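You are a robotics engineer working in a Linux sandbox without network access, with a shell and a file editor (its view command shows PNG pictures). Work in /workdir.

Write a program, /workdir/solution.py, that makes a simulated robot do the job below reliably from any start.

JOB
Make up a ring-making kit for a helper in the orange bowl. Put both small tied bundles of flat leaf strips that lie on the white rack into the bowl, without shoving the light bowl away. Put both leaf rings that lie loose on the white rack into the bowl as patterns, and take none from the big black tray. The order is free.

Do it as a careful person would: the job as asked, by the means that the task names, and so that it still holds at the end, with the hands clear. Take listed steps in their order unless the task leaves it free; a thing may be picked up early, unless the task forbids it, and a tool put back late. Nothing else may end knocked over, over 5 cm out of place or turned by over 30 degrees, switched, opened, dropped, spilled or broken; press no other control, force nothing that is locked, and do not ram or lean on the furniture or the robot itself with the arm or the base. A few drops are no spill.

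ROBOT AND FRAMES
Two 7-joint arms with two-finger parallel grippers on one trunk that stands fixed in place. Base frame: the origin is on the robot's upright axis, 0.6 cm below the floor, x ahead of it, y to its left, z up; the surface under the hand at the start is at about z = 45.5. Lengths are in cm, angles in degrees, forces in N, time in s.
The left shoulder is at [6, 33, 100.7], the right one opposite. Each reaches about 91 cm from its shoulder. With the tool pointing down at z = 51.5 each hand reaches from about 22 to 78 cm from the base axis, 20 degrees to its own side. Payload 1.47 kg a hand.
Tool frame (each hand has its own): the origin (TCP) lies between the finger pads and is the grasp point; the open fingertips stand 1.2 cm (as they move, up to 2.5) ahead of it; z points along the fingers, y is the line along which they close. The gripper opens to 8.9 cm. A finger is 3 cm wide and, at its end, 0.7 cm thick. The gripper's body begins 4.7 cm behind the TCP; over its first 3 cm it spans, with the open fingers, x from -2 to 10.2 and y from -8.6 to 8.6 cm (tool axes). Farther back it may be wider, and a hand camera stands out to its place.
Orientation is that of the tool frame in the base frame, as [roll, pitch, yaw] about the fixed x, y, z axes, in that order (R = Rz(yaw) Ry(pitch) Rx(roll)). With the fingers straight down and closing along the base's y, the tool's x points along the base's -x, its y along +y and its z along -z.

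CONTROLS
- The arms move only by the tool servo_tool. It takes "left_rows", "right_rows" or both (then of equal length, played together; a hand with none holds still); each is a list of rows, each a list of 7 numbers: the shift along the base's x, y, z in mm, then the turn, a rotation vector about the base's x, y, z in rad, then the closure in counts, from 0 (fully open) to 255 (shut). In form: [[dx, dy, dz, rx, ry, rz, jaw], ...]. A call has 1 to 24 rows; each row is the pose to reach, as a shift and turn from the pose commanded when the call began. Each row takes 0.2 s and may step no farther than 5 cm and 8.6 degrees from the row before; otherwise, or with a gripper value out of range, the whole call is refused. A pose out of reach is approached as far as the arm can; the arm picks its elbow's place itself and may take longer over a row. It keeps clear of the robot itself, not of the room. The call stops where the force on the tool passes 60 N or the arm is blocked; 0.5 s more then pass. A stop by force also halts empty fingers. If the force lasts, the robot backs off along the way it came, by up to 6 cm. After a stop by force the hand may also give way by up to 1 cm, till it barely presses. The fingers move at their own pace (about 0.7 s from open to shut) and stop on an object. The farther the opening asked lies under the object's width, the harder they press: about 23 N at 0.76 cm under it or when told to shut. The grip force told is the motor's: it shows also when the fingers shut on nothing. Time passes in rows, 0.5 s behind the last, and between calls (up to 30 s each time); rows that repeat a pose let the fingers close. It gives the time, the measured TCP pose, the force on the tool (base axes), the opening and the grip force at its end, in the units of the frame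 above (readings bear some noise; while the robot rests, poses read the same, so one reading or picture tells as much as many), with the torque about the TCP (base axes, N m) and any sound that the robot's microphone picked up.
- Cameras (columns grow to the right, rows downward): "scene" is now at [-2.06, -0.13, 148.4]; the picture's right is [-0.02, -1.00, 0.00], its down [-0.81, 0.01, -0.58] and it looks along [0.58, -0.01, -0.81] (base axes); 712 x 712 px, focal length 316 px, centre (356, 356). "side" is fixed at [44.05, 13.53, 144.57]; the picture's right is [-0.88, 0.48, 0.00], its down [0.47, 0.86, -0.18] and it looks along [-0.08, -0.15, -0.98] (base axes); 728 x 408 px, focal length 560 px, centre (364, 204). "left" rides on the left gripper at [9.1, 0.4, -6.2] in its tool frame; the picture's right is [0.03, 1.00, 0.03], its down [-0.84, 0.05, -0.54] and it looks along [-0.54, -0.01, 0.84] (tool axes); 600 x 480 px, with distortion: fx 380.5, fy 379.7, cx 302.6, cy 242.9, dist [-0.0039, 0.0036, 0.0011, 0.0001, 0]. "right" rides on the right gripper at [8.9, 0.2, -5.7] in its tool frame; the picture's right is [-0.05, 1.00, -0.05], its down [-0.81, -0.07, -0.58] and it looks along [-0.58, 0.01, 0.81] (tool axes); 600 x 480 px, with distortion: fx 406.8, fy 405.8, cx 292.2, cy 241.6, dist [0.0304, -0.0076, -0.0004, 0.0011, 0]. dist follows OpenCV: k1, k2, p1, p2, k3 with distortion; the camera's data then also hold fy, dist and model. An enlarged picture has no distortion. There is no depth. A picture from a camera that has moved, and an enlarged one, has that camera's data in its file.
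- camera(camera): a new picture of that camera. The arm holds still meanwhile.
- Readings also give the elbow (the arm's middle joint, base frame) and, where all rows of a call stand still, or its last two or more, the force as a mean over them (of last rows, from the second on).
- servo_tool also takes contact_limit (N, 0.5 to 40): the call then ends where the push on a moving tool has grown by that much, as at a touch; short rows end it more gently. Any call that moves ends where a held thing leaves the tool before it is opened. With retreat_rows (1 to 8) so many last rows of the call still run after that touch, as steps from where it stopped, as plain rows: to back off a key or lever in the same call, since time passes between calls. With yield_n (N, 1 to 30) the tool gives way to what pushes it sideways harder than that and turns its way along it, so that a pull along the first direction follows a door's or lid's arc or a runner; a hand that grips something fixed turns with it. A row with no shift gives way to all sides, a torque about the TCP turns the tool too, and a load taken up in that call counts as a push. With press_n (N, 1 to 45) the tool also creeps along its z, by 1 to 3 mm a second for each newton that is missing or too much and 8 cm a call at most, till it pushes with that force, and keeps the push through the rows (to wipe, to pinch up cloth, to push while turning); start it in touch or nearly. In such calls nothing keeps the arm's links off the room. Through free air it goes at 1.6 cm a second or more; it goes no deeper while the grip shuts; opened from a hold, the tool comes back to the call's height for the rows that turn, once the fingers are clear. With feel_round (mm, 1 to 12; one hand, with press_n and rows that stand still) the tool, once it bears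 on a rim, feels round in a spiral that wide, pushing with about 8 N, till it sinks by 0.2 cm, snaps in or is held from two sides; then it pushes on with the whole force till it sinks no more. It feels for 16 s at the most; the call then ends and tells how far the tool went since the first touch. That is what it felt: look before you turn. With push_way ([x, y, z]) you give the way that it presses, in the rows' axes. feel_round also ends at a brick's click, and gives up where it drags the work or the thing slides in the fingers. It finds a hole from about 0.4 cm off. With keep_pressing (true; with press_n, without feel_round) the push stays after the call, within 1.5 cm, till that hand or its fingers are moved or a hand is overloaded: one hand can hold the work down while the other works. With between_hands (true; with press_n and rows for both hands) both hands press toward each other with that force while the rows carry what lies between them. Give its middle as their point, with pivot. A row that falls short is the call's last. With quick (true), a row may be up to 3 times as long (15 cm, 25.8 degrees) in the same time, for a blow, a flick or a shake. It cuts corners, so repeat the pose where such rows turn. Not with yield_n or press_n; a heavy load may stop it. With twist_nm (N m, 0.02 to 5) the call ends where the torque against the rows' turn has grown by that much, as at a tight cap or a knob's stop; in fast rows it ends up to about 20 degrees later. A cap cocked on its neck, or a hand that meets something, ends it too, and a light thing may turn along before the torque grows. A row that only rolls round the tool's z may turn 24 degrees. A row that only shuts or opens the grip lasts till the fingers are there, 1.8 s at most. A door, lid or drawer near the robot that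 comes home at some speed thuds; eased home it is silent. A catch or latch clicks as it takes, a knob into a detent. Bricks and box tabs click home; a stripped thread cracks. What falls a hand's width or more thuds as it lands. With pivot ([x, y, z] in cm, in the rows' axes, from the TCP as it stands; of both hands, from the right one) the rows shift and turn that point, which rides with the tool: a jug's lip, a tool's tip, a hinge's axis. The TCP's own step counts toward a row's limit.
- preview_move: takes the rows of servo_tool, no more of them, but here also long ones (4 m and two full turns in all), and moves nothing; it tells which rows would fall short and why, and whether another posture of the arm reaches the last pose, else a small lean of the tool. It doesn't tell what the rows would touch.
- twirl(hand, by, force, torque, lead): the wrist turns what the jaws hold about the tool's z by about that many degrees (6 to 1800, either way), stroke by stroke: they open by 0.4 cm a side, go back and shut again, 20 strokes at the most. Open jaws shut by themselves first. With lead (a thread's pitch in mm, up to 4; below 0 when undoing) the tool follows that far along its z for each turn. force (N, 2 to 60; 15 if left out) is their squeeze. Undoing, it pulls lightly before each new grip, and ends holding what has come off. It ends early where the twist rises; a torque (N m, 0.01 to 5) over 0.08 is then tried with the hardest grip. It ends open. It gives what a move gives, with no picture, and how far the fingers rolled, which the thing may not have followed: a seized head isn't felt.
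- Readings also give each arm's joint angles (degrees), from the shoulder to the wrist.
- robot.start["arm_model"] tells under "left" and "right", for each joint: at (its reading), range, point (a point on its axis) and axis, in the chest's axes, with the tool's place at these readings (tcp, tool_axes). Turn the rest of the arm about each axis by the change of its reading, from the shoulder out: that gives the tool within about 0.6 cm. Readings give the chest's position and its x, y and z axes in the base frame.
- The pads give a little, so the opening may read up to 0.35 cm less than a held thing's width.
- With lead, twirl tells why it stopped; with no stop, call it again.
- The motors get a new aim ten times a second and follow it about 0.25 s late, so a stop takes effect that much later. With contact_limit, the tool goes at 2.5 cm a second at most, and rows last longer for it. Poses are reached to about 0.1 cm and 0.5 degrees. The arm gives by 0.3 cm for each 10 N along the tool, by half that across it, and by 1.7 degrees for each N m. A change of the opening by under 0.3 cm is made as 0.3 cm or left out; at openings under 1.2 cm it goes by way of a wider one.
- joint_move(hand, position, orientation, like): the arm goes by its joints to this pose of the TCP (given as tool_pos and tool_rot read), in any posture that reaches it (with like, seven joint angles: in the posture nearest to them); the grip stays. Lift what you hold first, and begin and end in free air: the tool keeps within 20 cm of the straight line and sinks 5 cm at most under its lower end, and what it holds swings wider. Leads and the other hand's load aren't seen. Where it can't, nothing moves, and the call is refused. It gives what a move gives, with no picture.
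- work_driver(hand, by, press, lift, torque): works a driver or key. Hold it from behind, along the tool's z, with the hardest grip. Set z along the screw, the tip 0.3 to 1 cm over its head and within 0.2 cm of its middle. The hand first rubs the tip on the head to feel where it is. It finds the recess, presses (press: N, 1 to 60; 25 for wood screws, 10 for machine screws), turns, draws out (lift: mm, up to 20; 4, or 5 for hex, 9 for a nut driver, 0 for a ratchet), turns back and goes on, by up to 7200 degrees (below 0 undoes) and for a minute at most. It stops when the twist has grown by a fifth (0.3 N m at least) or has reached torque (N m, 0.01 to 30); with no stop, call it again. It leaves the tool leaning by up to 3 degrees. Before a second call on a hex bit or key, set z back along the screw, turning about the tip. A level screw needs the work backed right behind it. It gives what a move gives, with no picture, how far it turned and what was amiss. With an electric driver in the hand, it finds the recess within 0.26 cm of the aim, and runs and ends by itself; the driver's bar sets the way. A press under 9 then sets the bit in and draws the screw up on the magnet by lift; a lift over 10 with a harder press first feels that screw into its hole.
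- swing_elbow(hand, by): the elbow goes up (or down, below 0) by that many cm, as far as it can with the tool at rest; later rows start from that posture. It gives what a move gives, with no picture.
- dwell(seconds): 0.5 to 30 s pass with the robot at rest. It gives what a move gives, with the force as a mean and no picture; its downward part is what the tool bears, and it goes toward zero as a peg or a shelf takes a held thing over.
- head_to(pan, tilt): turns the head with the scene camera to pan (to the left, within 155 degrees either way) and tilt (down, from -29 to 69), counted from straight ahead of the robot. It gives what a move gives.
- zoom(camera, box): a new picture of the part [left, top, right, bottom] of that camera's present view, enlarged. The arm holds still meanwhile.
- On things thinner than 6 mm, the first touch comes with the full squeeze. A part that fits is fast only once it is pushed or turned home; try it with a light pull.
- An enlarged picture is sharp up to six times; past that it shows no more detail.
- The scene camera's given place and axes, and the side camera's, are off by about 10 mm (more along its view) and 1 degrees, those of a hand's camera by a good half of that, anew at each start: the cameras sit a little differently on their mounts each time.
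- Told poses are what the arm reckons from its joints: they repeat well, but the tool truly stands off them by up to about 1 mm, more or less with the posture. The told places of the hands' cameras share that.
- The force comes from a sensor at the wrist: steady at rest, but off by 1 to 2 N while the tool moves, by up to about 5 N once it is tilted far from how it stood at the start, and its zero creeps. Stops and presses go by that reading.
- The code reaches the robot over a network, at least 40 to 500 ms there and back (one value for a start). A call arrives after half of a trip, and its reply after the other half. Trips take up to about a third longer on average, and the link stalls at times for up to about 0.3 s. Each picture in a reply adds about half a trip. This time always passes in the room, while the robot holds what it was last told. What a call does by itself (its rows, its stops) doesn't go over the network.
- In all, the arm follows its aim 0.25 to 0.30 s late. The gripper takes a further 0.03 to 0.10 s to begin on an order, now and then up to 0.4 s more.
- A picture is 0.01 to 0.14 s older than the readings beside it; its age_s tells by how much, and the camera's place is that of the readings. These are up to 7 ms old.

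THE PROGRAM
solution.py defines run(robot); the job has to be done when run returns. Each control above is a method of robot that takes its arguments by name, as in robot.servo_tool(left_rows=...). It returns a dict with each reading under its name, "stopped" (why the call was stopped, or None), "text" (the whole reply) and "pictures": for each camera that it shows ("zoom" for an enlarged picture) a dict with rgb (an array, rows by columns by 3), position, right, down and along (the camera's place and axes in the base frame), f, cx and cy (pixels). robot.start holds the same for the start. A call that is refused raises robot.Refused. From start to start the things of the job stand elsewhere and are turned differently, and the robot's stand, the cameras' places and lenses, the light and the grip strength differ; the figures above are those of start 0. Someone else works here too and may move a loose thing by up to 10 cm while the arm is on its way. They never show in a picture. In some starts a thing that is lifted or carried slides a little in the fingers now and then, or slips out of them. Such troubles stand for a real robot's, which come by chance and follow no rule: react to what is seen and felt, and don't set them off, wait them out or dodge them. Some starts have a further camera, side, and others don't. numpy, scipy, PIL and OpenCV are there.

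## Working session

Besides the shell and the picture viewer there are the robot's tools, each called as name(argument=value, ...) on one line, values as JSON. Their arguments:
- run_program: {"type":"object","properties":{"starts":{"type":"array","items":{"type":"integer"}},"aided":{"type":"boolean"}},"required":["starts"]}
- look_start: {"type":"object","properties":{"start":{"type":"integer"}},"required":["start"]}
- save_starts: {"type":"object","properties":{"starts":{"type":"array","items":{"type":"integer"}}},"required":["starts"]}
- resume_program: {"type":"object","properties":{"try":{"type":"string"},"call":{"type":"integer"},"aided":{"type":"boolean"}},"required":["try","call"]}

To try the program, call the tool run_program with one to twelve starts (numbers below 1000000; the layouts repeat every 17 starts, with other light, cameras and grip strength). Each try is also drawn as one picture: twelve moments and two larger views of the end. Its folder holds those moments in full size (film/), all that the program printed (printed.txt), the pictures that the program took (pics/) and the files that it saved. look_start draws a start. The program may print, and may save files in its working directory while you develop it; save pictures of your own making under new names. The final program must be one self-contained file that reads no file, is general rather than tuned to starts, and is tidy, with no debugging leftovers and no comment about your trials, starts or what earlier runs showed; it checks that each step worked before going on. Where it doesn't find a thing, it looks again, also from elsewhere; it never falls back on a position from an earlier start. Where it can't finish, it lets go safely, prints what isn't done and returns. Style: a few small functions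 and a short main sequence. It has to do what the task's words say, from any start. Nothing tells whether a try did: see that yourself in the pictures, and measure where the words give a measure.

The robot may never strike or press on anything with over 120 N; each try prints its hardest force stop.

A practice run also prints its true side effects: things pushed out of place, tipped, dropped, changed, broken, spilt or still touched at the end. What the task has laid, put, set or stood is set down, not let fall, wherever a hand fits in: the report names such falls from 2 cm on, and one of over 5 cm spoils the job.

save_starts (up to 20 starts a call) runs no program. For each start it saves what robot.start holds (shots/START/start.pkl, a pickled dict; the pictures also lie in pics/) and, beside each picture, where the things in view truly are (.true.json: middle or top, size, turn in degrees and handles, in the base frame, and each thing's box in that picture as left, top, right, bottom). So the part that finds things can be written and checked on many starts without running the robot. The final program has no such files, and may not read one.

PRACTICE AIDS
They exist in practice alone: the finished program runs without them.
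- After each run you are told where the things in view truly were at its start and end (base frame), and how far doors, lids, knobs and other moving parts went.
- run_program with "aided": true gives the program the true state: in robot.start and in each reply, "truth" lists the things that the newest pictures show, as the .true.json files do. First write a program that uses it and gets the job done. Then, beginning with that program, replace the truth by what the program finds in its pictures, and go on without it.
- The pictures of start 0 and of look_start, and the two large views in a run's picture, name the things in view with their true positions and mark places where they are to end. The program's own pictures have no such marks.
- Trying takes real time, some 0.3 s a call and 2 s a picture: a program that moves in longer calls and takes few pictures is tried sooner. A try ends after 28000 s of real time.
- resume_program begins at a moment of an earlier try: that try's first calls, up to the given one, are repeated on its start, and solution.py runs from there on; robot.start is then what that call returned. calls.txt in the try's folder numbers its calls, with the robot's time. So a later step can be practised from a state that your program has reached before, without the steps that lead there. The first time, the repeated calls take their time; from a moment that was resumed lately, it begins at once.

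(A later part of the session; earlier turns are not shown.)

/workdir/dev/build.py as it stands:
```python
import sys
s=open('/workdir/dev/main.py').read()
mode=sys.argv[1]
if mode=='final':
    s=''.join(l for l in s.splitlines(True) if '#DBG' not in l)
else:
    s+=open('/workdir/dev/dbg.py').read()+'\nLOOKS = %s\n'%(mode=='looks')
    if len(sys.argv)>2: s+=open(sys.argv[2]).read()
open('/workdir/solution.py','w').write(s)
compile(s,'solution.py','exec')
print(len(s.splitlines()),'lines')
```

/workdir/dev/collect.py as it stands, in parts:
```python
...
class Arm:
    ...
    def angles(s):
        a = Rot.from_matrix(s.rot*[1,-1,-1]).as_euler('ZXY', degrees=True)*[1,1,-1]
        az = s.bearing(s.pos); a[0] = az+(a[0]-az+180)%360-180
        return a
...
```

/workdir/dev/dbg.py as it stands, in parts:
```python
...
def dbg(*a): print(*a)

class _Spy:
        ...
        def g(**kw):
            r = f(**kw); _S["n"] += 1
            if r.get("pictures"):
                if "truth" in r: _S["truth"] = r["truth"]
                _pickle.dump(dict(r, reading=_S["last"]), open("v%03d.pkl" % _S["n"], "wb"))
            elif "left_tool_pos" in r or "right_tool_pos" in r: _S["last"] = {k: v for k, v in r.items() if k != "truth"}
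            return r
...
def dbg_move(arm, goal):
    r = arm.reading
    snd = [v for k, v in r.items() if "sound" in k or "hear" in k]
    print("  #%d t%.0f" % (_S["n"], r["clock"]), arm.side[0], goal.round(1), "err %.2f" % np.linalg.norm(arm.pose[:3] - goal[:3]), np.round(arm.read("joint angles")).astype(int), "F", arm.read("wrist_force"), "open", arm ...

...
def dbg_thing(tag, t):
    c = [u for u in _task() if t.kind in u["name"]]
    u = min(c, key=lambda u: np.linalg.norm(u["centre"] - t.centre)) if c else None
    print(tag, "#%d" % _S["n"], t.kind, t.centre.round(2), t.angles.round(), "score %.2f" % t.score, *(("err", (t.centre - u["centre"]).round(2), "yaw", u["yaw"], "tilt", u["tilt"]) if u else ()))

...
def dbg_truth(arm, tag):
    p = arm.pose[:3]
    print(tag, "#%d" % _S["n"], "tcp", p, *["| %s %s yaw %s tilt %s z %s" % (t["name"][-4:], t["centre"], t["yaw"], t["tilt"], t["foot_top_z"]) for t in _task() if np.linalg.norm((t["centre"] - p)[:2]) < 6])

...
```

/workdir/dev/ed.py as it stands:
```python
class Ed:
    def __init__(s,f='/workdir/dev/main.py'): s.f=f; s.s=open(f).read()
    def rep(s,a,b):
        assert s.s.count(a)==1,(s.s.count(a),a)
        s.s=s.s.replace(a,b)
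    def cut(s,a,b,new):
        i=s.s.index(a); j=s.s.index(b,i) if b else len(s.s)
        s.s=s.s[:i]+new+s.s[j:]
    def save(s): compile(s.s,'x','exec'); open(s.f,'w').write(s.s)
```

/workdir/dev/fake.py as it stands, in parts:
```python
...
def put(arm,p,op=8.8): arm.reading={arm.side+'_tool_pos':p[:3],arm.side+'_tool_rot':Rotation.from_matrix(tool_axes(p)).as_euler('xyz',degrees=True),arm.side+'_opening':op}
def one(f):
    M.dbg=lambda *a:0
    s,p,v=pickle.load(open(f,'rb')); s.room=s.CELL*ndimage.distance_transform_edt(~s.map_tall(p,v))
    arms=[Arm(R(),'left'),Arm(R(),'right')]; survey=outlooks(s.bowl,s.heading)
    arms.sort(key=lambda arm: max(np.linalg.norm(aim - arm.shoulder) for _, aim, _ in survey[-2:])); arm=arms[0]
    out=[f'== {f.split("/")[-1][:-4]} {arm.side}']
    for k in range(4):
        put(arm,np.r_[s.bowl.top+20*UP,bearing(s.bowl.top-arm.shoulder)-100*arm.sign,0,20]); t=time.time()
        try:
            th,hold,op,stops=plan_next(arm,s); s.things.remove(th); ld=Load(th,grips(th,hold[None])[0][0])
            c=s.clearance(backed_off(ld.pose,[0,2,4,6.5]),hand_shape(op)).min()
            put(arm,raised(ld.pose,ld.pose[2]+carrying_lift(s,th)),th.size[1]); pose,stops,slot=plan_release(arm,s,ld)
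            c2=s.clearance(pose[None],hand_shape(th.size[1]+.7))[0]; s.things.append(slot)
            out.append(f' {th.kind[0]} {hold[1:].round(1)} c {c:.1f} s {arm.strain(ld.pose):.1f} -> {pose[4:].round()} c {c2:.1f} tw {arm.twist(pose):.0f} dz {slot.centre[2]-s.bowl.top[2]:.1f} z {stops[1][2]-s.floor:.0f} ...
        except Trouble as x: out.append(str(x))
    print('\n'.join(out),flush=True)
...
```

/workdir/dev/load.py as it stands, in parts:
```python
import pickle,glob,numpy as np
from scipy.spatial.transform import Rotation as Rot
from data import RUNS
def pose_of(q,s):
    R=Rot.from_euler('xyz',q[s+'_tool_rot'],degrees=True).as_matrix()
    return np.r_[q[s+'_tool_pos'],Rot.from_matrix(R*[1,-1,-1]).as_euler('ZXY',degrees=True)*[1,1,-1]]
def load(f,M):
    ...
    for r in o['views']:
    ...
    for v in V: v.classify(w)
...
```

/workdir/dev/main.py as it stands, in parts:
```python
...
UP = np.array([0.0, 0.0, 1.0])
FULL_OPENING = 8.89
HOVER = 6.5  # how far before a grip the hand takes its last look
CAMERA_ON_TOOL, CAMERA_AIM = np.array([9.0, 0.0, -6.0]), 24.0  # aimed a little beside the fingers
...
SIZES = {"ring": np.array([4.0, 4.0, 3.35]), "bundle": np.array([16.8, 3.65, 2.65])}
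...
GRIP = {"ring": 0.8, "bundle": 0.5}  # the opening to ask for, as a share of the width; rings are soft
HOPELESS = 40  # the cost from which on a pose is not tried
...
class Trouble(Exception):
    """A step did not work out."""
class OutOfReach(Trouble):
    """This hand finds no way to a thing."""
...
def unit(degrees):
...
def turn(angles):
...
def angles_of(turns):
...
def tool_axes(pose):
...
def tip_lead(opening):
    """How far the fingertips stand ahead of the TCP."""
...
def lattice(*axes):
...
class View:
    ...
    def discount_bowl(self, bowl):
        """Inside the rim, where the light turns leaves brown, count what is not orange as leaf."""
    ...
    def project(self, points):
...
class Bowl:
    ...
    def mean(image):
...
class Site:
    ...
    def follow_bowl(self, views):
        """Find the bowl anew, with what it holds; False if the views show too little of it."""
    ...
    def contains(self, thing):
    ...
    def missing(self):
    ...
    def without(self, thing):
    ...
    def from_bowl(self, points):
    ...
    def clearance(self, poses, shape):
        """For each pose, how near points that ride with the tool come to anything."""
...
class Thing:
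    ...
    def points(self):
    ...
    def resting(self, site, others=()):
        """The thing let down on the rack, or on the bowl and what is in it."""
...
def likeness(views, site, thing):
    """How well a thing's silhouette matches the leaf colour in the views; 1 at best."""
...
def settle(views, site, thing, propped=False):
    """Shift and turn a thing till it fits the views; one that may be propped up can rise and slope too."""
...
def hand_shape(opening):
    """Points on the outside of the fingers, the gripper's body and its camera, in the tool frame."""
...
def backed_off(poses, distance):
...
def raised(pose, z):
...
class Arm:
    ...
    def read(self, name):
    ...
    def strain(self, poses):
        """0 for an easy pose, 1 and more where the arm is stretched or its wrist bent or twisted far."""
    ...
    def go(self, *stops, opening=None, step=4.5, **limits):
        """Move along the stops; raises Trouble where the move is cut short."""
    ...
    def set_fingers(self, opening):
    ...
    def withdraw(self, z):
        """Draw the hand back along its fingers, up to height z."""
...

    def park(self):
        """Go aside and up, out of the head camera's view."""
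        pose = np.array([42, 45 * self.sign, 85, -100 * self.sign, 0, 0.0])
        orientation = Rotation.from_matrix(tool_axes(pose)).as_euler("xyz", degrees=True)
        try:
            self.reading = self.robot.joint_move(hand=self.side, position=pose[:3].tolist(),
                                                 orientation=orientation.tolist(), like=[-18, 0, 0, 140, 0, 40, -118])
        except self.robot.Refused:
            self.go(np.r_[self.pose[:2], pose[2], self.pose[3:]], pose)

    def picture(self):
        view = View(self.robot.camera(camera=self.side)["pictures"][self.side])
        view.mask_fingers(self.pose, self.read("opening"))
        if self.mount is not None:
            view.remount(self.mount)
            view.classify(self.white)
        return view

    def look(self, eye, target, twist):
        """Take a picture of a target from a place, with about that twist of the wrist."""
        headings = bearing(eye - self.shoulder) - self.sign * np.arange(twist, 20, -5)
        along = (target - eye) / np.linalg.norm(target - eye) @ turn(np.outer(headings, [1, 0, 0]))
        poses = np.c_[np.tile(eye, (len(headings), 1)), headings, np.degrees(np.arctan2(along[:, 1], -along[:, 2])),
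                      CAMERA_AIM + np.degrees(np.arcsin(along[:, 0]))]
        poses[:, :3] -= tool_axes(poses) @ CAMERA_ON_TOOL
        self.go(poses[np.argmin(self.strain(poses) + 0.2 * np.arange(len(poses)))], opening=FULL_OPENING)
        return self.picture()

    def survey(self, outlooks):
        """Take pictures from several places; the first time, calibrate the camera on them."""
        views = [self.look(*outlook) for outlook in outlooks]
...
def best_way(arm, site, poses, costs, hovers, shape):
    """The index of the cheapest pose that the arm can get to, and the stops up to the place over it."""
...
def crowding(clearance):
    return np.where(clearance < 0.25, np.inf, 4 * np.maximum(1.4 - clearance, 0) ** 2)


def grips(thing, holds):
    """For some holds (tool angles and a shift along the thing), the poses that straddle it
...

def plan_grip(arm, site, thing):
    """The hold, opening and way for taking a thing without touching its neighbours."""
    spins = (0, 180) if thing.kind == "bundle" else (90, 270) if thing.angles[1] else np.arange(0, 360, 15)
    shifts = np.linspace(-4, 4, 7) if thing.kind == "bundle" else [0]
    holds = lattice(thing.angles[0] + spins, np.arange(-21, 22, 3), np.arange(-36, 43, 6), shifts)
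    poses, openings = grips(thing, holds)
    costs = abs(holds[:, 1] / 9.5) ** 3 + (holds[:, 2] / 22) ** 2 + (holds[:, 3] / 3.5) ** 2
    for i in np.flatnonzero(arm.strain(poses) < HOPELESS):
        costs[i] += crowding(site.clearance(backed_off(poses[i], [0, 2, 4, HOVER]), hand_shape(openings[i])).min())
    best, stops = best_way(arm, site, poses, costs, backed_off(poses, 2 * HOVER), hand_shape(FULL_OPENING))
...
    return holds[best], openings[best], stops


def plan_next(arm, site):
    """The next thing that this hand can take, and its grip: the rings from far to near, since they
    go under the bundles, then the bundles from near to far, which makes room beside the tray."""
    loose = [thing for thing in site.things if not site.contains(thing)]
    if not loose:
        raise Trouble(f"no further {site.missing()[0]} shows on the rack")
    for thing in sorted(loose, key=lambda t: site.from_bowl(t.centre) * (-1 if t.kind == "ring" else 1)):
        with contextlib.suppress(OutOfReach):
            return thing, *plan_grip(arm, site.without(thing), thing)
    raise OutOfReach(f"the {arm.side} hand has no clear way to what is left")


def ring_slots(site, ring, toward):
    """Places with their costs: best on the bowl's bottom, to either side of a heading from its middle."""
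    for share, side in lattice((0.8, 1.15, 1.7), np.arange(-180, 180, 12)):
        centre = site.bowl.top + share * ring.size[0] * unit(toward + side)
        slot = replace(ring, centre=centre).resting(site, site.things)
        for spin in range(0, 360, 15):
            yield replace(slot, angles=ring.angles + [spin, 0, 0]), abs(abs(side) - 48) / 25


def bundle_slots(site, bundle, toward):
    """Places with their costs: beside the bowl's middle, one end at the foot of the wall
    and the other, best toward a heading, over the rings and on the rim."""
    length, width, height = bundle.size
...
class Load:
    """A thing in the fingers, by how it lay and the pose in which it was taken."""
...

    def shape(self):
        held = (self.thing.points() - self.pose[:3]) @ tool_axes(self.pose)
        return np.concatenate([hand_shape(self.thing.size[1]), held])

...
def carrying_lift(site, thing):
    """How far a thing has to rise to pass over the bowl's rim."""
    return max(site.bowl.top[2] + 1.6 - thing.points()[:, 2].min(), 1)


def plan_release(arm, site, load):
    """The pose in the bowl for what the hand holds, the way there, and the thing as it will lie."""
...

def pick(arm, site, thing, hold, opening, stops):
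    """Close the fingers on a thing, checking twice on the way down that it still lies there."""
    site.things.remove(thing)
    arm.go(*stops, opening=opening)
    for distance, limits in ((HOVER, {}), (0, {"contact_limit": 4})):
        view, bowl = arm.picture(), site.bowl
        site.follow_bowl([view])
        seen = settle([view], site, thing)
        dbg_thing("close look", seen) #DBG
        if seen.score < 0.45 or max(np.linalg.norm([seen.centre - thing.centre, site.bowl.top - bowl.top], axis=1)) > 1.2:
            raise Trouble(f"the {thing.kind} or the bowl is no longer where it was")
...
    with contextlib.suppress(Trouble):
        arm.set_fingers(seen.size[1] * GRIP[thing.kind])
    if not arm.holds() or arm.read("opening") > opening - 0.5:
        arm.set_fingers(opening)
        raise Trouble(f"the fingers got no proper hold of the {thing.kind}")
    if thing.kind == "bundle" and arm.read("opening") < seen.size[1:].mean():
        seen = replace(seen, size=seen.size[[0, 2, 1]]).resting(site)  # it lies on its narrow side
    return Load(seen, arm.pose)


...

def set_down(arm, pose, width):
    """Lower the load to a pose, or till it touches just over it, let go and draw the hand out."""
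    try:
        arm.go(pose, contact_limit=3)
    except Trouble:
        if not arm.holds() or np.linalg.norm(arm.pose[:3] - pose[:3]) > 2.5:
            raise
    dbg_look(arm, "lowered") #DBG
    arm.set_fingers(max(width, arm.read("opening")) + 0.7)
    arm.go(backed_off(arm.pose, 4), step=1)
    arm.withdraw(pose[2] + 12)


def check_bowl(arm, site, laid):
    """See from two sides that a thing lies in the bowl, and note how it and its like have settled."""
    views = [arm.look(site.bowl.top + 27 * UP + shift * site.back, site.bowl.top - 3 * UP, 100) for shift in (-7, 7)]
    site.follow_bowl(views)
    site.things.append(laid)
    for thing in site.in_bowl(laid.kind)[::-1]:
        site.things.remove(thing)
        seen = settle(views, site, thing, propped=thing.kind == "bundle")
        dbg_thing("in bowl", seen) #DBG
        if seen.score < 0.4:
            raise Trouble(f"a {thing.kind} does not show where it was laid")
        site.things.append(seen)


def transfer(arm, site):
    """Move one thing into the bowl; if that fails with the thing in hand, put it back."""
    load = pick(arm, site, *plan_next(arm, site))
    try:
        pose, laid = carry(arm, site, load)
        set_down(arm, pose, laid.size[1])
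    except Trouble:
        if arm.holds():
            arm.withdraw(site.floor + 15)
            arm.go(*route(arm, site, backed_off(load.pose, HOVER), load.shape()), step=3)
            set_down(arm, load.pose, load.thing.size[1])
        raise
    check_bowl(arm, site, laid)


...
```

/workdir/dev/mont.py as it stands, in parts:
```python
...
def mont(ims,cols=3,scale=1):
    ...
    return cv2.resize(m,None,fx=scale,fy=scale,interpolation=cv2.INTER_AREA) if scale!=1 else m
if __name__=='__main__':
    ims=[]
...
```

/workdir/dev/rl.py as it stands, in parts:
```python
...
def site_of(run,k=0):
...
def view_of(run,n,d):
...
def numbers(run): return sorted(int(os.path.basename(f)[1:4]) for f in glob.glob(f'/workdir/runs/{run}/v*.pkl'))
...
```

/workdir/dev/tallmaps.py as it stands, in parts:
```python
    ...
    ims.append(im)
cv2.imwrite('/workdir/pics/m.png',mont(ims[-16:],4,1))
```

```bash
cd /workdir/dev && cat > held.py <<'E'
"""In-hand fits on recorded pictures."""
from rl import *; import re,sys
from dataclasses import replace
M.dbg=lambda *a:0
def cases(runs):
    for run in runs:
        s,d=site_of(run); L=open(f'/workdir/runs/{run}/printed.txt').read().split('\n'); seen=None; inb=[]
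        for i,l in enumerate(L):
            m=re.match(r'(close look|in bowl) #(\d+) (\w+) \[(.*?)\] \[(.*?)\]',l)
            if m:
                t=M.Thing(m[3],np.array(m[4].split(),float),np.array(m[5].split(),float),M.SIZES[m[3]]*s.bowl.radius/10)
                if m[1]=='in bowl': inb=[o for o in inb if o.kind!=t.kind or np.linalg.norm(o.centre-t.centre)>2]+[t]
                else:
                    seen=t; g=re.search(r'\[(.*?)\]',L[i+1]); grip=np.array(g[1].split(),float) if g else None
            m=re.match(r'(lifted|over bowl) #(\d+)',l)
            if m and seen.kind=='bundle' and int(m[2]) in numbers(run):
                v=view_of(run,int(m[2]),d); s.things=list(inb); v.discount_bowl(s.bowl)
                yield run,m[1],s,v,seen,grip
def moved(t,a,b):
    R=M.turn(b[3:])@M.turn(a[3:]).T
    return replace(t,centre=b[:3]+R@(t.centre-a[:3]),angles=M.angles_of(R@M.turn(t.angles)))
def draw(v,ts):
    im=v.rgb[...,::-1].copy()
    for t,c in zip(ts,[(255,0,0),(0,0,255)]): cv2.polylines(im,[cv2.convexHull(v.project(t.points()).astype(np.int32))],True,c,2)
    return im
if __name__=='__main__':
    ims=[]
    for run,tag,s,v,seen,grip in cases(sys.argv[1:]):
        p=moved(seen,grip,v.pose); f=M.settle([v],s,p,propped=True)
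        u=min((t for t in v.truth if 'fresh' in t['name']),key=lambda t:np.linalg.norm(t['centre']-p.centre))
        print(run,tag,v.n,'pred err',(p.centre-u['centre']).round(1),p.angles.round(),'%.2f'%M.likeness([v],s,p),'| fit err',(f.centre-u['centre']).round(1),f.angles.round(),'%.2f %.2f'%(M.likeness([v],s,f),f.score),'| true',u['yaw'],u['tilt'],'low %.1f %.1f %.1f'%(p.points()[:,2].min(),f.points()[:,2].min(),u['foot_top_z'][0]))
        ims.append(draw(v,[p,f]))
    cv2.imwrite('/workdir/pics/m.png',mont(ims[:20],5,.55))
E
python3 held.py 014_start25 014_start22 014_start27 014_start30 014_start21 014_start23
```

```text
014_start25 lifted 113 pred err [ 1.  -0.3  1.6] [9. 0. 0.] 0.49 | fit err [ 2.9 -1.2  1.1] [2. 0. 2.] 0.75 0.15 | true 17.0 20 low 47.7 46.9 43.5
014_start25 over bowl 116 pred err [1.2 0.6 1.4] [ 46.  -0. -14.] -0.02 | fit err [ 0.7  0.8 -1.7] [ 44.  -0. -13.] 0.74 0.40 | true 54.0 34 low 48.0 45.0 44.2
014_start22 lifted 76 pred err [ 0.3 -0.1 -0.1] [176.  -0.  -0.] 0.73 | fit err [ 0.1 -0.2 -0.8] [175.  -0.  -2.] 0.79 0.79 | true 176.0 0 low 45.1 44.1 45.1
014_start22 over bowl 79 pred err [ 0.2 -0.1 -0.2] [177.  -0.  14.] 0.80 | fit err [-0.1 -0.2 -0.8] [177.  -0.  13.] 0.86 0.86 | true 177.0 14 low 45.4 44.9 45.5
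014_start22 lifted 97 pred err [ 0.2 -0.2 -0.1] [176.  -0.   0.] 0.78 | fit err [ 0.9 -0.4 -0.6] [177.  -0.   0.] 0.87 0.87 | true -3.0 1 low 45.2 44.6 45.1
014_start22 over bowl 100 pred err [ 0.1 -0.2 -0.1] [157. -12.  15.] 0.84 | fit err [ 0.3 -0.3 -0.5] [158. -12.  15.] 0.88 0.88 | true -19.0 17 low 45.3 44.9 45.4
014_start27 lifted 79 pred err [-0.  -0.4 -0.1] [74.  0. -0.] 0.60 | fit err [ 0.1  0.4 -1.4] [74.  0.  3.] 0.92 0.92 | true 74.0 0 low 51.5 49.8 51.6
014_start27 over bowl 82 pred err [ 0.2 -0.3 -0.1] [109.  -0. -14.] 0.57 | fit err [-0.3  0.5 -1.6] [110.  -0. -12.] 0.95 0.95 | true 109.0 14 low 51.8 50.5 51.8
014_start27 lifted 100 pred err [ 0.1  0.2 -0.3] [68.  0.  0.] 0.78 | fit err [ 0.3  0.2 -0.8] [67.  0.  3.] 0.91 0.91 | true 67.0 0 low 51.3 50.3 51.5
014_start27 over bowl 103 pred err [ 0.   0.1 -0.3] [ 99.  -0. -14.] 0.77 | fit err [ 0.2  0.  -1. ] [ 99.  -0. -13.] 0.88 0.88 | true 99.0 14 low 51.7 51.1 51.9
014_start30 lifted 76 pred err [-0.5 -0.1 -0.2] [ 5. -0. -0.] 0.75 | fit err [-1.3 -0.  -1.3] [ 5. -0.  7.] 0.87 0.87 | true -175.0 0 low 52.4 50.4 52.6
014_start30 over bowl 79 pred err [-0.6  0.1 -0. ] [-14.   0. -14.] 0.75 | fit err [-0.4  0.2 -1.3] [-14.   0. -11.] 0.90 0.90 | true 166.0 14 low 52.7 51.9 52.7
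014_start30 lifted 98 pred err [-0.5 -0.2 -0.3] [ 9. -0.  0.] 0.72 | fit err [-0.5 -0.4 -0.6] [ 9. -0.  3.] 0.76 0.76 | true 8.0 0 low 52.4 51.6 52.6
014_start30 over bowl 102 pred err [ 0.5 -0.1 -0.4] [156.  -0.  14.] 0.73 | fit err [ 0.3 -0.4 -0.3] [156.  -0.  16.] 0.77 0.77 | true 155.0 14 low 52.6 52.5 52.9
014_start21 lifted 76 pred err [-0.5  0.1 -0.1] [172.  -0.   0.] 0.60 | fit err [ 0.1  0.  -1.2] [171.  -0.  -2.] 0.86 0.86 | true -9.0 0 low 47.3 45.9 47.3
014_start21 over bowl 79 pred err [-0.5  0.  -0. ] [168.  -0.  14.] 0.80 | fit err [-0.1  0.1 -1.2] [168.  -0.  14.] 0.94 0.94 | true -13.0 13 low 47.4 46.3 47.4
014_start21 lifted 97 pred err [ 0.2 -0.1 -0. ] [176.   0.  -0.] 0.80 | fit err [ 0.4 -0.1 -1.1] [175.   0.   1.] 0.90 0.90 | true -4.0 0 low 47.2 46.0 47.3
014_start21 over bowl 100 pred err [ 0.2 -0.1 -0.2] [158.  -3.  14.] 0.78 | fit err [ 0.1  0.  -1.3] [159.  -3.  15.] 0.90 0.90 | true -21.0 15 low 47.5 46.2 47.6
014_start23 lifted 76 pred err [ 0.  -0.  -0.3] [ 2. -0. -0.] 0.75 | fit err [ 0.3 -0.2 -0.7] [-1. -0.  6.] 0.85 0.85 | true -178.0 2 low 47.6 46.4 47.8
014_start23 over bowl 79 pred err [-0.  -0.1 -0.3] [-17.  -0. -14.] 0.80 | fit err [ 0.  -0.  -1.2] [-18.  -0. -12.] 0.92 0.92 | true 163.0 14 low 48.0 47.3 48.1
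014_start23 lifted 97 pred err [ 0.2 -0.1 -0.1] [176.  -0.   0.] 0.76 | fit err [ 0.6 -0.2 -1.5] [177.  -0.   4.] 0.90 0.90 | true -3.0 0 low 47.8 45.9 47.8
014_start23 over bowl 100 pred err [ 0.1 -0.1 -0.2] [172.  -8.  14.] 0.80 | fit err [ 0.1 -0.4 -0. ] [172.  -8.  15.] 0.92 0.92 | true -5.0 16 low 47.9 47.9 48.1
```

View /workdir/pics/m.png

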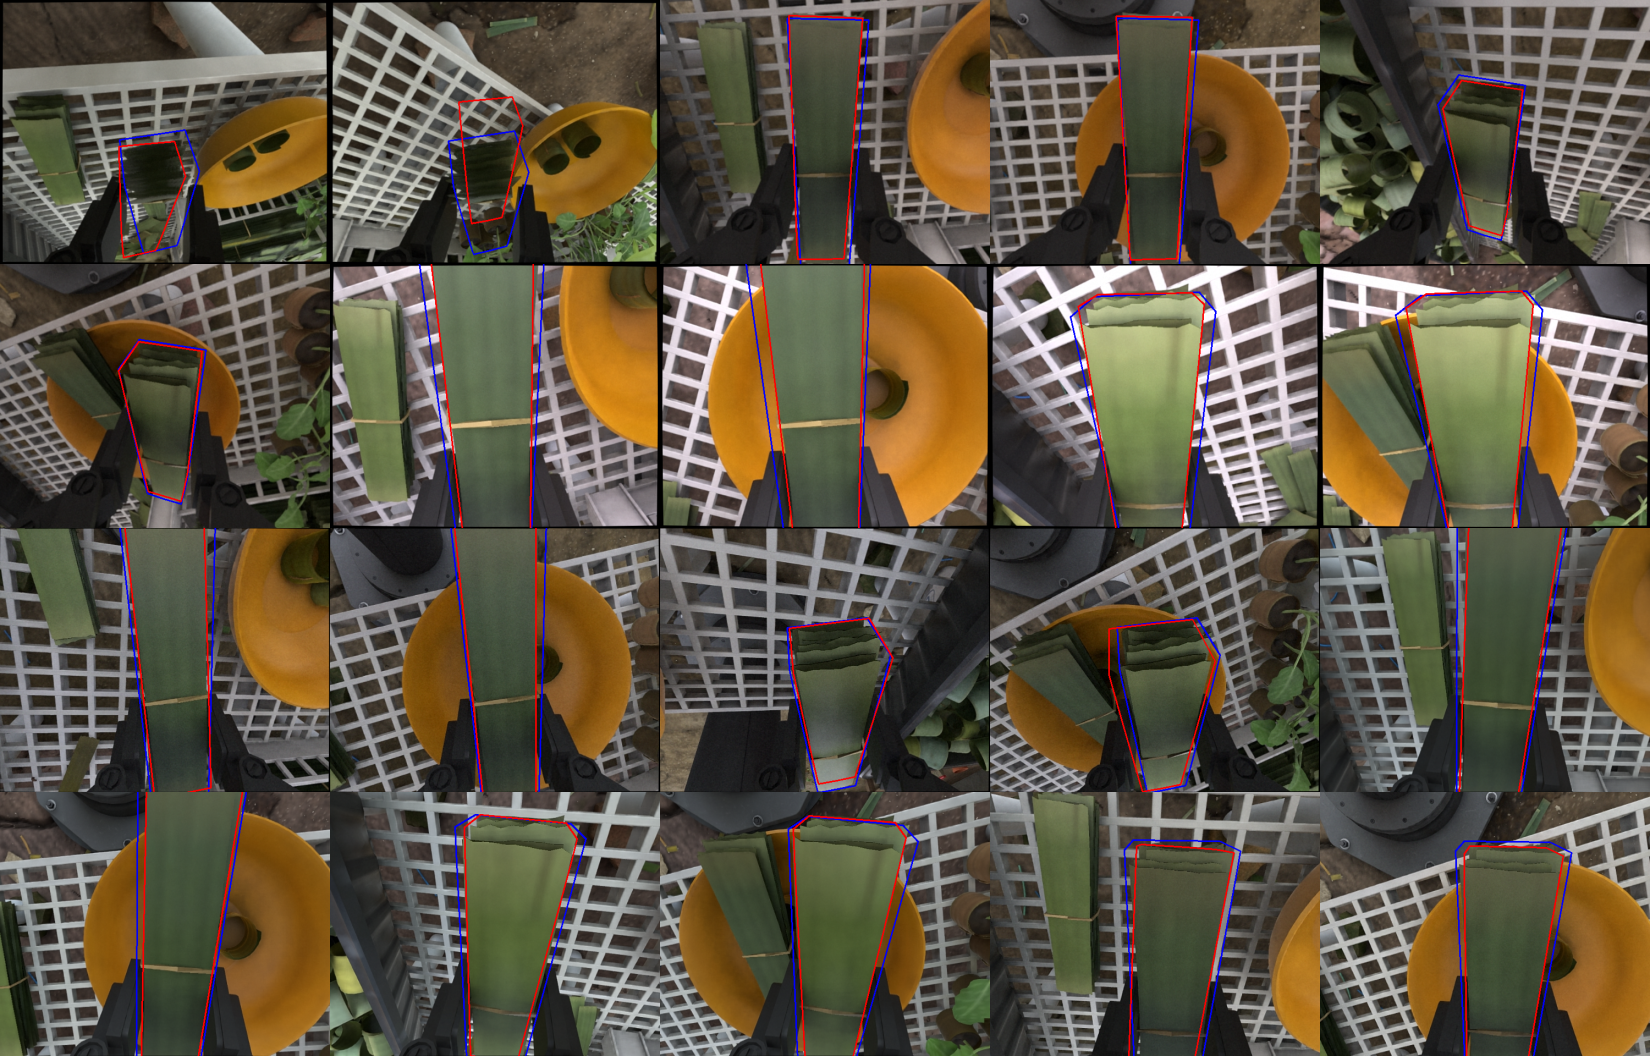

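```bash
cd /workdir && python3 - <<'E'
import pickle
for n in (72,76,107,109,113,116):
    d=pickle.load(open(f'runs/014_start25/v{n:03d}.pkl','rb'))
    print(n,[(x['name'][-6:],x['centre'],x['yaw'],x['tilt']) for x in d['truth'] if x['name'] in('orange bowl','fresh strip bundle')], d['reading']['left_moment'])
E
grep "^preview" runs/014_start25/printed.txt | grep -v "every row" | cut -c1-260 | head -9
python3 - <<'E'
import pickle,glob
for r in sorted(glob.glob('/workdir/runs/014*')):
    T={}
    for f in sorted(glob.glob(r+'/v0[012]*.pkl')):
        for x in pickle.load(open(f,'rb'))['truth']:
            if x['name'] in('orange bowl','fresh strip bundle'): T[(x['name'][-4:],tuple(x['size']))]=1
    print(r[-8:],list(T))
E
```

```text
72 [('bundle', [39.3, 0.5, 41.7], 180.0, 0), ('e bowl', [37.9, 21.8, 43.4], -75.0, 0), ('bundle', [40.9, 8.0, 41.7], 9.0, 0)] [-0.03, 0.04, 0.03]
76 [('bundle', [39.3, 0.5, 41.7], 180.0, 0), ('e bowl', [37.9, 21.8, 43.4], -75.0, 0), ('bundle', [38.4, 11.0, 41.7], 9.0, 0)] [0.02, -0.06, 0.02]
107 [('bundle', [39.3, 0.5, 41.7], 180.0, 0), ('e bowl', [37.9, 21.8, 43.4], -75.0, 0), ('bundle', [38.4, 11.0, 41.7], 9.0, 0)] [0.05, 0.01, -0.01]
109 [('bundle', [39.3, 0.5, 41.7], 180.0, 0), ('e bowl', [37.9, 21.8, 43.4], -75.0, 0), ('bundle', [38.4, 11.0, 41.7], 9.0, 0)] [0.05, 0.07, 0.03]
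113 [('bundle', [39.3, 0.5, 41.7], 180.0, 0), ('e bowl', [37.9, 21.8, 43.4], -75.0, 0), ('bundle', [34.8, 8.5, 47.3], 17.0, 20)] [0.05, 0.01, -0.02]
116 [('bundle', [39.3, 0.5, 41.7], 180.0, 0), ('e bowl', [29.9, 34.4, 43.4], -62.0, 0), ('bundle', [33.8, 22.1, 49.6], 54.0, 34)] [-0.06, 0.06, 0.03]
preview left hand would fall short: row 12, 13, 14, 15, 16, 17, 18 (row 12: the arm would meet the robot's body; short by 1.7 cm and 3.0 degrees; another posture of the arm reaches the last pose)
preview left hand would fall short: row 9, 10, 11, 12, 13 (row 9: the arm would meet the robot's body; short by 3.1 cm and 8.0 degrees; no clear posture reaches the last pose from here; it does with the tool 
preview left hand would fall short: row 10, 11, 12, 13 (row 10: the arm would meet the robot's body; short by 1.5 cm and 4.0 degrees; another posture of the arm reaches the last pose)
preview left hand would fall short: row 13, 14, 15, 16, 17, 18 (row 13: the arm would meet the robot's body; short by 2.4 cm and 5.0 degrees; another posture of the arm reaches the last pose)
preview left hand would fall short: row 9, 10, 11, 12, 13 (row 9: the arm would meet the robot's body; short by 2.8 cm and 8.0 degrees; no clear posture reaches the last pose from here; it does with the tool 
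preview left hand would fall short: row 9, 10, 11, 12, 13 (row 9: the arm would meet the robot's body; short by 3.5 cm and 9.0 degrees; no clear posture reaches the last pose from here; it does with the tool 
preview left hand would fall short: row 12, 13, 14, 15, 16, 17, 18 (row 12: the arm would meet the robot's body; short by 1.5 cm and 3.0 degrees; another posture of the arm reaches the last pose)
preview left hand would fall short: row 10, 11, 12, 13 (row 10: the arm would meet the robot's body; short by 2.0 cm and 6.0 degrees; another posture of the arm reaches the last pose)
_start21 [('ndle', (15.5, 3.5, 2.5)), ('bowl', (18.4, 17.9, 5.9))]
_start22 [('ndle', (14.8, 3.3, 2.4)), ('bowl', (17.6, 17.2, 5.7))]
_start23 [('ndle', (15.2, 3.4, 2.5)), ('bowl', (18.1, 17.6, 5.8))]
_start25 [('ndle', (15.2, 3.4, 2.5)), ('bowl', (18.0, 17.6, 5.8))]
_start27 [('ndle', (15.8, 3.6, 2.6)), ('bowl', (18.8, 18.3, 6.1))]
_start30 [('ndle', (17.1, 3.9, 2.8)), ('bowl', (20.4, 19.9, 6.6))]
```

```bash
cd /workdir/dev && cat > slides.py <<'E'
"""True motion of held things relative to the tool."""
from rl import *; import re,sys
for run in sorted(os.path.basename(r) for a in sys.argv[1:] for r in glob.glob(f'/workdir/runs/{a}*')):
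    L=open(f'/workdir/runs/{run}/printed.txt').read().split('\n'); out=[]
    def truth(n,kind,near):
        r=pickle.load(open(f'/workdir/runs/{run}/v{n:03d}.pkl','rb')); side=list(r['pictures'])[0]; p=pose_of(r['reading'],side)
        c=[t for t in r.get('truth',[]) if t['name'] in('leaf ring','fresh strip bundle') and kind in t['name']]
        return (min(c,key=lambda t:np.linalg.norm(t['centre']-(p[:3] if near is None else near))) if c else None),p
    for i,l in enumerate(L):
        m=re.match(r'close look #(\d+) (\w+) \[(.*?)\]',l)
        if m:
            kind=m[2]; u,_=truth(int(m[1]),kind,np.array(m[3].split(),float)); g=re.search(r'\[(.*?)\]',L[i+1])
            if g and u: grip=np.array(g[1].split(),float); rel=(u['centre']-grip[:3])@M.tool_axes(grip); ax=M.unit(u['yaw'])@M.tool_axes(grip)
        m=re.match(r'(lifted|over bowl|lowered) #(\d+)',l)
        if m and int(m[2]) in numbers(run):
            u,p=truth(int(m[2]),kind,None)
            if m[1]=='lifted': out.append('| '+kind[0])
            if u:
                d=(u['centre']-p[:3])@M.tool_axes(p)-rel; dt=u['tilt']-abs(np.degrees(np.arcsin((M.tool_axes(p)@ax)[2])))
                out.append('%.1f,%.1f'%(d[0],d[2])+(',%.0f'%dt if kind=='bundle' else ''))
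    print(run[-7:],*out)
E
python3 slides.py 012 013 014
```

```text
_start0 | r -0.0,0.1 -0.0,0.1 -0.0,0.0 | r 0.0,-0.0 -0.1,-0.0 -0.0,0.0 | b 0.1,-0.2,-0 0.0,-0.1,16 0.1,-0.0,15 | b -0.1,-0.0,-0 -0.1,-0.1,8 -0.1,-0.0,8
start24 | r 0.1,0.1 0.1,0.2 0.1,0.1 | r 0.1,0.2 -0.0,0.2 -0.0,0.1 | b 0.0,0.0,-0 0.1,-0.0,-0 0.1,0.1,0 | b 0.1,0.0,-0 0.1,0.1,-0 0.2,0.0,0
start25 | r 0.0,0.0 -0.1,-0.0 0.1,-0.0 | r -0.0,0.0 0.1,0.4 0.1,0.4 | b 0.0,0.0,1 0.0,0.0,1 0.0,0.0,1 | b 0.0,-0.0,-0 0.1,0.1,1 0.1,0.1,1
start27 | r -0.0,0.0 -0.1,0.1 -0.0,0.0 | r 0.1,0.1 0.2,0.1 0.3,0.0 | b -0.0,-0.1,-0 0.0,-0.1,-0 0.0,-0.1,-0
start21 | r -0.1,0.1 -0.0,0.1 -0.0,0.1 | r 0.1,0.0 -0.0,0.1 0.0,0.1 | b 0.1,0.1,-0 0.1,0.0,-1 0.2,0.1,0 | b 0.0,0.1,-0 0.1,0.0,1 0.1,0.1,0
start22 | r -0.0,0.1 -0.0,0.1 0.0,0.0 | r 0.0,0.0 -0.1,0.1 0.0,0.0 | b 0.1,0.0,-0 0.1,-0.0,-0 0.1,-0.0,-0 | b -0.1,-0.0,1 -0.1,0.0,2 -0.1,0.0,2
start23 | r 0.1,-0.0 -0.1,0.1 -0.1,0.1 | r -0.0,0.0 -0.1,0.1 -0.1,0.1 | b -0.1,-0.1,2 -0.1,-0.1,0 -0.0,-0.1,0 | b 0.0,0.0,-0 -0.0,0.1,2 -0.1,-0.0,2
start25 | r 0.2,-0.0 0.1,-0.0 0.2,-0.0 | r -0.0,0.1 0.1,0.0 0.1,0.0 | b 1.2,1.4,20 1.2,1.5,20 0.8,1.1,14
start27 | r 0.1,0.0 -0.1,0.1 -0.1,0.0 | r 0.0,0.0 0.1,0.0 | b -0.0,0.1,-0 -0.0,0.1,0 -0.0,0.0,0 | b 0.1,-0.1,-0 0.1,-0.0,-0 0.1,0.1,-0
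start30 | r 0.1,0.1 0.1,-0.0 0.0,0.0 | r 0.1,-0.1 0.0,-0.2 0.1,-0.1 | b 0.0,0.2,-0 -0.0,0.2,-0 0.0,0.2,-1 | b 0.1,0.1,-0 0.1,0.1,0 0.1,0.1,0
```

```bash
cd /workdir/dev && cp main.py main_v2.py && python3 - <<'E'
from ed import Ed
e=Ed()
# arm
e.cut('    def park(self):','    def picture(self):','''    def swing_to(self, pose):
        """Go by the joints to a pose high over the rack, into an easy posture."""
        orientation = Rotation.from_matrix(tool_axes(pose)).as_euler("xyz", degrees=True)
        try:
            self.reading = self.robot.joint_move(hand=self.side, position=pose[:3].tolist(),
                                                 orientation=orientation.tolist(), like=EASY_POSTURE)
            dbg("  swing"); dbg_move(self, pose) #DBG
        except self.robot.Refused:
            dbg("  swing refused") #DBG
            self.go(np.r_[self.pose[:2], pose[2], self.pose[3:]], pose)

    def park(self):
        """Go aside and up, out of the head camera's view."""
        self.swing_to(np.array([42, 45 * self.sign, 85, -100 * self.sign, 0, 0.0]))

''')
e.rep('''0.2 * np.arange(len(poses)))], opening=FULL_OPENING)
''','''0.2 * np.arange(len(poses)))], opening=FULL_OPENING)
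        forearm, wrist = self.read("joint angles")[4:6]
        if forearm < -40 or wrist < -10:
            self.swing_to(self.pose)
''')
e.rep('HOVER = 6.5','EASY_POSTURE = [-18, 0, 0, 140, 0, 40, -118]\nHOVER = 6.5')
e.rep('site.bowl.top + 27 * UP + shift','site.bowl.top + 32 * UP + shift')
e.rep('for shift in (-7, 7)]','for shift in (-8, 8)]')
# grips
e.cut('def plan_grip(arm, site, thing):','def ring_slots(','''def plan_grip(arm, site, thing):
    """The hold, opening and way for taking a thing firmly and without touching its neighbours."""
    spins = (0, 180) if thing.kind == "bundle" else (90, 270) if thing.angles[1] else np.arange(0, 360, 15)
    shifts = np.linspace(-4, 4, 7) if thing.kind == "bundle" else [0]
    holds = lattice(thing.angles[0] + spins, np.arange(-12, 13, 3), np.arange(-30, 43, 6), shifts)
    holds = holds[abs(holds[:, 1]) * (abs(holds[:, 2]) / 10 + abs(holds[:, 3])) < 25]  # rolled pads let a thing pivot
    poses, openings = grips(thing, holds)
    costs = abs(holds[:, 1] / 9.5) ** 3 + (holds[:, 2] / 22) ** 2 + (holds[:, 3] / 3.5) ** 2
    for i in np.flatnonzero(arm.strain(poses) < HOPELESS):
        way = backed_off(poses[i], [0, 2, 4, HOVER])
        costs[i] += crowding(min(site.clearance(way, hand_shape(openings[i])).min(),
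                                 site.clearance(way[2:], Load(thing, poses[i]).shape()).min()))
    best, stops = best_way(arm, site, poses, costs, backed_off(poses, 2 * HOVER), hand_shape(FULL_OPENING))
    dbg("grip clearance", site.clearance(backed_off(poses[best], [0, 2, 4, HOVER]), hand_shape(openings[best])).round(2), "opening", openings[best].round(2), "shift", holds[best, 3].round(1)) #DBG
    return holds[best], openings[best], stops


def plan_drag(arm, site, thing):
    """For a thing that is hemmed in: the pose of the shut fingers on it, the way there, and the shift to more room."""
    shifts = np.array([length * unit(way) for length, way in lattice((2, 3.5, 5), np.arange(0, 360, 15))])
    outline = (thing.points() - thing.centre) * [1, -1, -1]
    room = np.array([site.clearance(np.linspace(thing.centre, thing.centre + shift, 6) @ np.eye(3, 6), outline)
                     for shift in shifts])
    gains = np.where(room.min(1) > room[:, 0] - 0.1, room[:, -1] - room[:, 0] + np.minimum(shifts @ site.back, 0), 0)
    if room[0, 0] > 3.5 or gains.max() < 0.5:
        raise OutOfReach("there is no more room nearby")
    shift = shifts[np.argmax(gains)]
    over = thing.centre + (thing.size[2] / 2 + tip_lead(0) + 0.3) * UP
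    ways = lattice(np.arange(0, 360, 15), (0, 0.7, 1.4))
    poses = np.c_[over + ways[:, 1:] * shift / np.linalg.norm(shift), ways[:, :1] * [1, 0, 0]]
    costs = 2 * ways[:, 1] + crowding(np.minimum(*(site.clearance(poses + np.r_[step, 0, 0, 0], hand_shape(0))
                                                   for step in (0 * shift, shift))))
    best, stops = best_way(arm, site, poses, costs, backed_off(poses, 2 * HOVER), hand_shape(FULL_OPENING))
    dbg("drag", shift.round(1), "room", room[np.argmax(gains)].round(1), "offset", ways[best]) #DBG
    return poses[best], stops, shift


''')
e.rep('np.where(clearance < 0.25, np.inf','np.where(clearance < 0.45, np.inf')
e.rep('''    def shape(self):
        held =''','''    def carried_to(self, pose):
        spin = turn(pose[3:]) @ turn(self.pose[3:]).T
        return replace(self.thing, centre=pose[:3] + spin @ (self.thing.centre - self.pose[:3]),
                       angles=angles_of(spin @ turn(self.thing.angles)))

    def shape(self):
        held =''')
e.rep('site.bowl.top[2] + 1.6 - thing','site.bowl.top[2] + 2.5 - thing')
e.cut('def pick(arm, site, thing','def set_down(','''def close_look(arm, site, thing):
    """The thing as the hand sees it on its way down."""
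    view, bowl = arm.picture(), site.bowl
    site.follow_bowl([view])
    seen = settle([view], site.without(thing), thing)
    dbg_thing("close look", seen) #DBG
    if seen.score < 0.45 or max(np.linalg.norm([seen.centre - thing.centre, site.bowl.top - bowl.top], axis=1)) > 1.2:
        raise Trouble(f"the {thing.kind} or the bowl is no longer where it was")
    return seen


def pick(arm, site, thing):
    """Close the fingers on a thing, checking twice on the way down that it still lies there."""
    hold, opening, stops = plan_grip(arm, site.without(thing), thing)
    arm.go(*stops, opening=opening)
    for distance, limits in ((HOVER, {}), (0, {"contact_limit": 4})):
        seen = close_look(arm, site, thing)
        arm.go(backed_off(grips(seen, hold[None])[0][0], distance), **limits)
    with contextlib.suppress(Trouble):
        arm.set_fingers(seen.size[1] * GRIP[thing.kind])
    if not arm.holds() or arm.read("opening") > opening - 0.5:
        arm.set_fingers(opening)
        raise Trouble(f"the fingers got no proper hold of the {thing.kind}")
    if thing.kind == "bundle" and arm.read("opening") < seen.size[1:].mean():
        seen = replace(seen, size=seen.size[[0, 2, 1]]).resting(site)  # it lies on its narrow side
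    site.things.remove(thing)
    return Load(seen, arm.pose)


def draw_clear(arm, site, thing):
    """Slide a thing into the open with the shut fingertips, so that the next try can take it."""
    pose, stops, shift = plan_drag(arm, site.without(thing), thing)
    arm.go(*stops, opening=FULL_OPENING)
    close_look(arm, site, thing)
    arm.set_fingers(0)
    arm.go(pose, contact_limit=4)
    arm.go(*6 * [pose], press_n=5)
    arm.go(arm.pose + np.r_[shift, 0, 0, 0], step=0.5, press_n=5)
    raise Trouble(f"the {thing.kind} had to be drawn into the open")


def take_next(arm, site):
    """Pick up the next thing: the rings from far to near, since they go under the bundles,
    then the bundles from near to far, which makes room beside the tray."""
    loose = sorted((thing for thing in site.things if not site.contains(thing)),
                   key=lambda thing: site.from_bowl(thing.centre) * (-1 if thing.kind == "ring" else 1))
    if not loose:
        raise Trouble(f"no further {site.missing()[0]} shows on the rack")
    for kind, action, thing in itertools.product(SIZES, (pick, draw_clear), loose):
        with contextlib.suppress(OutOfReach):
            if thing.kind == kind:
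                return action(arm, site, thing)
    raise OutOfReach(f"the {arm.side} hand has no clear way to what is left")


def check_hold(arm, site, load, view):
    """Make sure that the load is still in the fingers, and that a bundle has not swung round in them."""
    expected = load.carried_to(arm.pose)
    if not arm.holds():
        raise Trouble(f"the {expected.kind} has left the fingers")
    if expected.kind == "bundle":
        seen = settle([view], site, expected, propped=True)
        dbg("   hold", round(seen.score, 2), (seen.centre - expected.centre).round(1), (seen.angles - expected.angles).round()) #DBG
        if seen.score < 0.5 or abs(seen.angles[2] - expected.angles[2]) > 13:
            raise Trouble("the bundle has shifted in the fingers")


def carry(arm, site, load):
    """Bring the load over its place in the bowl, as the bowl stands on arrival."""
    arm.go(raised(arm.pose, arm.pose[2] + carrying_lift(site, load.thing)), step=1.5)
    check_hold(arm, site, load, arm.picture())
    dbg_truth(arm, "lifted") #DBG
    for _ in range(4):
        pose, stops, slot = plan_release(arm, site, load)
        arm.go(*stops, step=3)
        bowl = site.bowl
        for rise in (0, 16):
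            arm.withdraw(arm.pose[2] + rise)
            view = arm.picture()
            if site.follow_bowl([view]):
                break
        else:
            raise Trouble("the bowl is not under the hand")
        dbg_truth(arm, "over bowl") #DBG
        check_hold(arm, site, load, view)
        shift = site.bowl.top - bowl.top
        if np.linalg.norm(shift) < 1:
            arm.go(stops[-1] + np.r_[shift, 0, 0, 0], step=3)
            return pose + np.r_[shift, 0, 0, 0], replace(slot, centre=slot.centre + shift)
    raise Trouble("the bowl does not stay in its place")


''')
e.rep('load = pick(arm, site, *plan_next(arm, site))','load = take_next(arm, site)')
e.save()
s=open('fake.py').read()
s=s.replace("th,hold,op,stops=plan_next(arm,s); s.things","th,hold,op,stops=plan_next(arm,s,out); s.things")
s=s.replace("def one(f):",'''def plan_next(arm,site,out):
    loose = sorted((t for t in site.things if not site.contains(t)),key=lambda t: site.from_bowl(t.centre) * (-1 if t.kind == "ring" else 1))
    for kind,act,t in itertools.product(SIZES,(0,1),loose):
        with contextlib.suppress(OutOfReach):
            if t.kind==kind:
                if act==0: return t,*plan_grip(arm,site.without(t),t)
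                p,st,sh=plan_drag(arm,site.without(t),t); out.append(f' DRAG {sh.round(1)} {(p[:3]-t.centre).round(1)} {p[3]}'); t.centre=t.centre+sh; return plan_next(arm,site,out)
    raise OutOfReach('none')
def one(f):''')
open('fake.py','w').write(s)
E
python3 fake.py 0 2 5 11 13 27; cd ..; python3 dev/build.py looks; grep -n "^95 \|^96 \|^74 " runs/014_start25/calls.txt
```

```text
== 009_start0 left
 r [ 3. 24.  0.] c 2.6 s 2.0 -> [ 3. 24.] c 1.3 tw 100 dz -3.5 z 13 2s
 r [3. 6. 0.] c 1.5 s 0.0 -> [0. 0.] c 1.3 tw 24 dz -3.5 z 13 3s
 b [-6.  0.  0.] c 1.3 s 0.1 -> [-6. 14.] c 1.8 tw 94 dz -0.2 z 13 2s
 b [12. 12.  0.] c 0.7 s 0.0 -> [12. -2.] c 1.1 tw -69 dz -0.2 z 14 2s
== 010_start11 right
 r [-3. 12.  0.] c 1.5 s 0.1 -> [-3. 12.] c 1.4 tw 25 dz -3.2 z 12 3s
 r [0. 0. 0.] c 1.7 s 0.0 -> [0. 0.] c 0.8 tw -16 dz -3.2 z 12 3s
 b [0. 0. 0.] c 2.6 s 0.0 -> [ 0. 14.] c 1.3 tw 105 dz -0.2 z 12 2s
 b [12.   6.  -1.3] c 0.7 s 0.1 -> [ 0. 21.] c 1.1 tw 89 dz -0.2 z 13 2s
== 010_start13 right
 r [0. 0. 0.] c 1.8 s 0.0 -> [0. 0.] c 1.1 tw -33 dz -3.6 z 12 3s
 r [0. 0. 0.] c 1.9 s 0.0 -> [0. 0.] c 1.1 tw -7 dz -3.6 z 12 3s
 b [-6.  12.   2.7] c 1.2 s 0.2 -> [-6. 26.] c 1.6 tw 107 dz -0.3 z 13 2s
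 b [9. 6. 0.] c 1.3 s 0.3 -> [ 9. -8.] c 1.1 tw -84 dz 0.6 z 14 2s
== 010_start2 right
 r [-6. 18.  0.] c 1.3 s 0.4 -> [-6. 18.] c 1.7 tw 62 dz -3.5 z 13 3s
 r [0. 0. 0.] c 1.8 s 0.0 -> [0. 0.] c 1.0 tw -21 dz -3.5 z 12 3s
 b [0. 0. 0.] c 2.3 s 0.2 -> [ 0. 14.] c 1.3 tw 131 dz -0.3 z 13 2s
 b [-12.   -6.    1.3] c 1.0 s 0.2 -> [-12.   8.] c 1.2 tw 109 dz 0.1 z 14 2s
== 011_start0 left
 r [ 3. 24.  0.] c 2.7 s 1.9 -> [ 0. 10.] c 2.4 tw 14 dz -3.4 z 13 2s
 r [3. 6. 0.] c 1.5 s 0.0 -> [3. 6.] c 1.3 tw 156 dz -3.4 z 13 3s
 b [-6. -6.  0.] c 1.3 s 0.1 -> [-6.  8.] c 1.5 tw 71 dz -0.2 z 13 2s
 b [12.   6.   1.3] c 0.7 s 0.0 -> [ 0. -8.] c 1.3 tw 87 dz 1.0 z 14 2s
== 010_start5 right
 r [-3. 12.  0.] c 1.3 s 1.0 -> [-3. 12.] c 1.5 tw 41 dz -3.1 z 12 3s
 r [0. 0. 0.] c 1.7 s 0.0 -> [0. 0.] c 0.9 tw -12 dz -3.1 z 11 3s
 b [-6.   6.  -1.3] c 1.1 s 0.1 -> [-6. 20.] c 2.0 tw 121 dz -0.2 z 12 2s
 DRAG [1.3 4.8 0. ] [0.  0.  3.9] 75.0
 b [3. 0. 0.] c 1.8 s 0.1 -> [  3. -14.] c 1.3 tw 133 dz 0.5 z 12 3s
== 012_start0 right
 r [-6. 18.  0.] c 1.3 s 0.9 -> [-6. 18.] c 1.4 tw 109 dz -3.4 z 13 3s
 r [0. 0. 0.] c 1.4 s 0.0 -> [0. 0.] c 1.0 tw 80 dz -3.4 z 12 3s
 b [-6.  0.  0.] c 1.2 s 0.1 -> [-6. 14.] c 2.1 tw 150 dz 0.7 z 13 2s
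 b [12.   6.   1.3] c 0.6 s 0.2 -> [12. -8.] c 0.6 tw -51 dz -0.2 z 16 2s
== 013_start27 left
 r [ 3. 12.  0.] c 1.8 s 0.2 -> [0. 0.] c 1.6 tw 9 dz -3.4 z 12 3s
 r [3. 0. 0.] c 1.8 s 0.0 -> [3. 0.] c 1.2 tw 159 dz -3.4 z 12 3s
 b [-3. 12.  4.] c 1.5 s 0.0 -> [-3. 26.] c 1.3 tw 100 dz -0.3 z 12 2s
 b [3. 0. 0.] c 1.5 s 0.0 -> [ 0. 14.] c 0.8 tw 81 dz 0.0 z 13 2s
1144 lines
74:74 145.5 s servo_tool
95:95 179.5 s servo_tool
96:96 179.8 s camera
```

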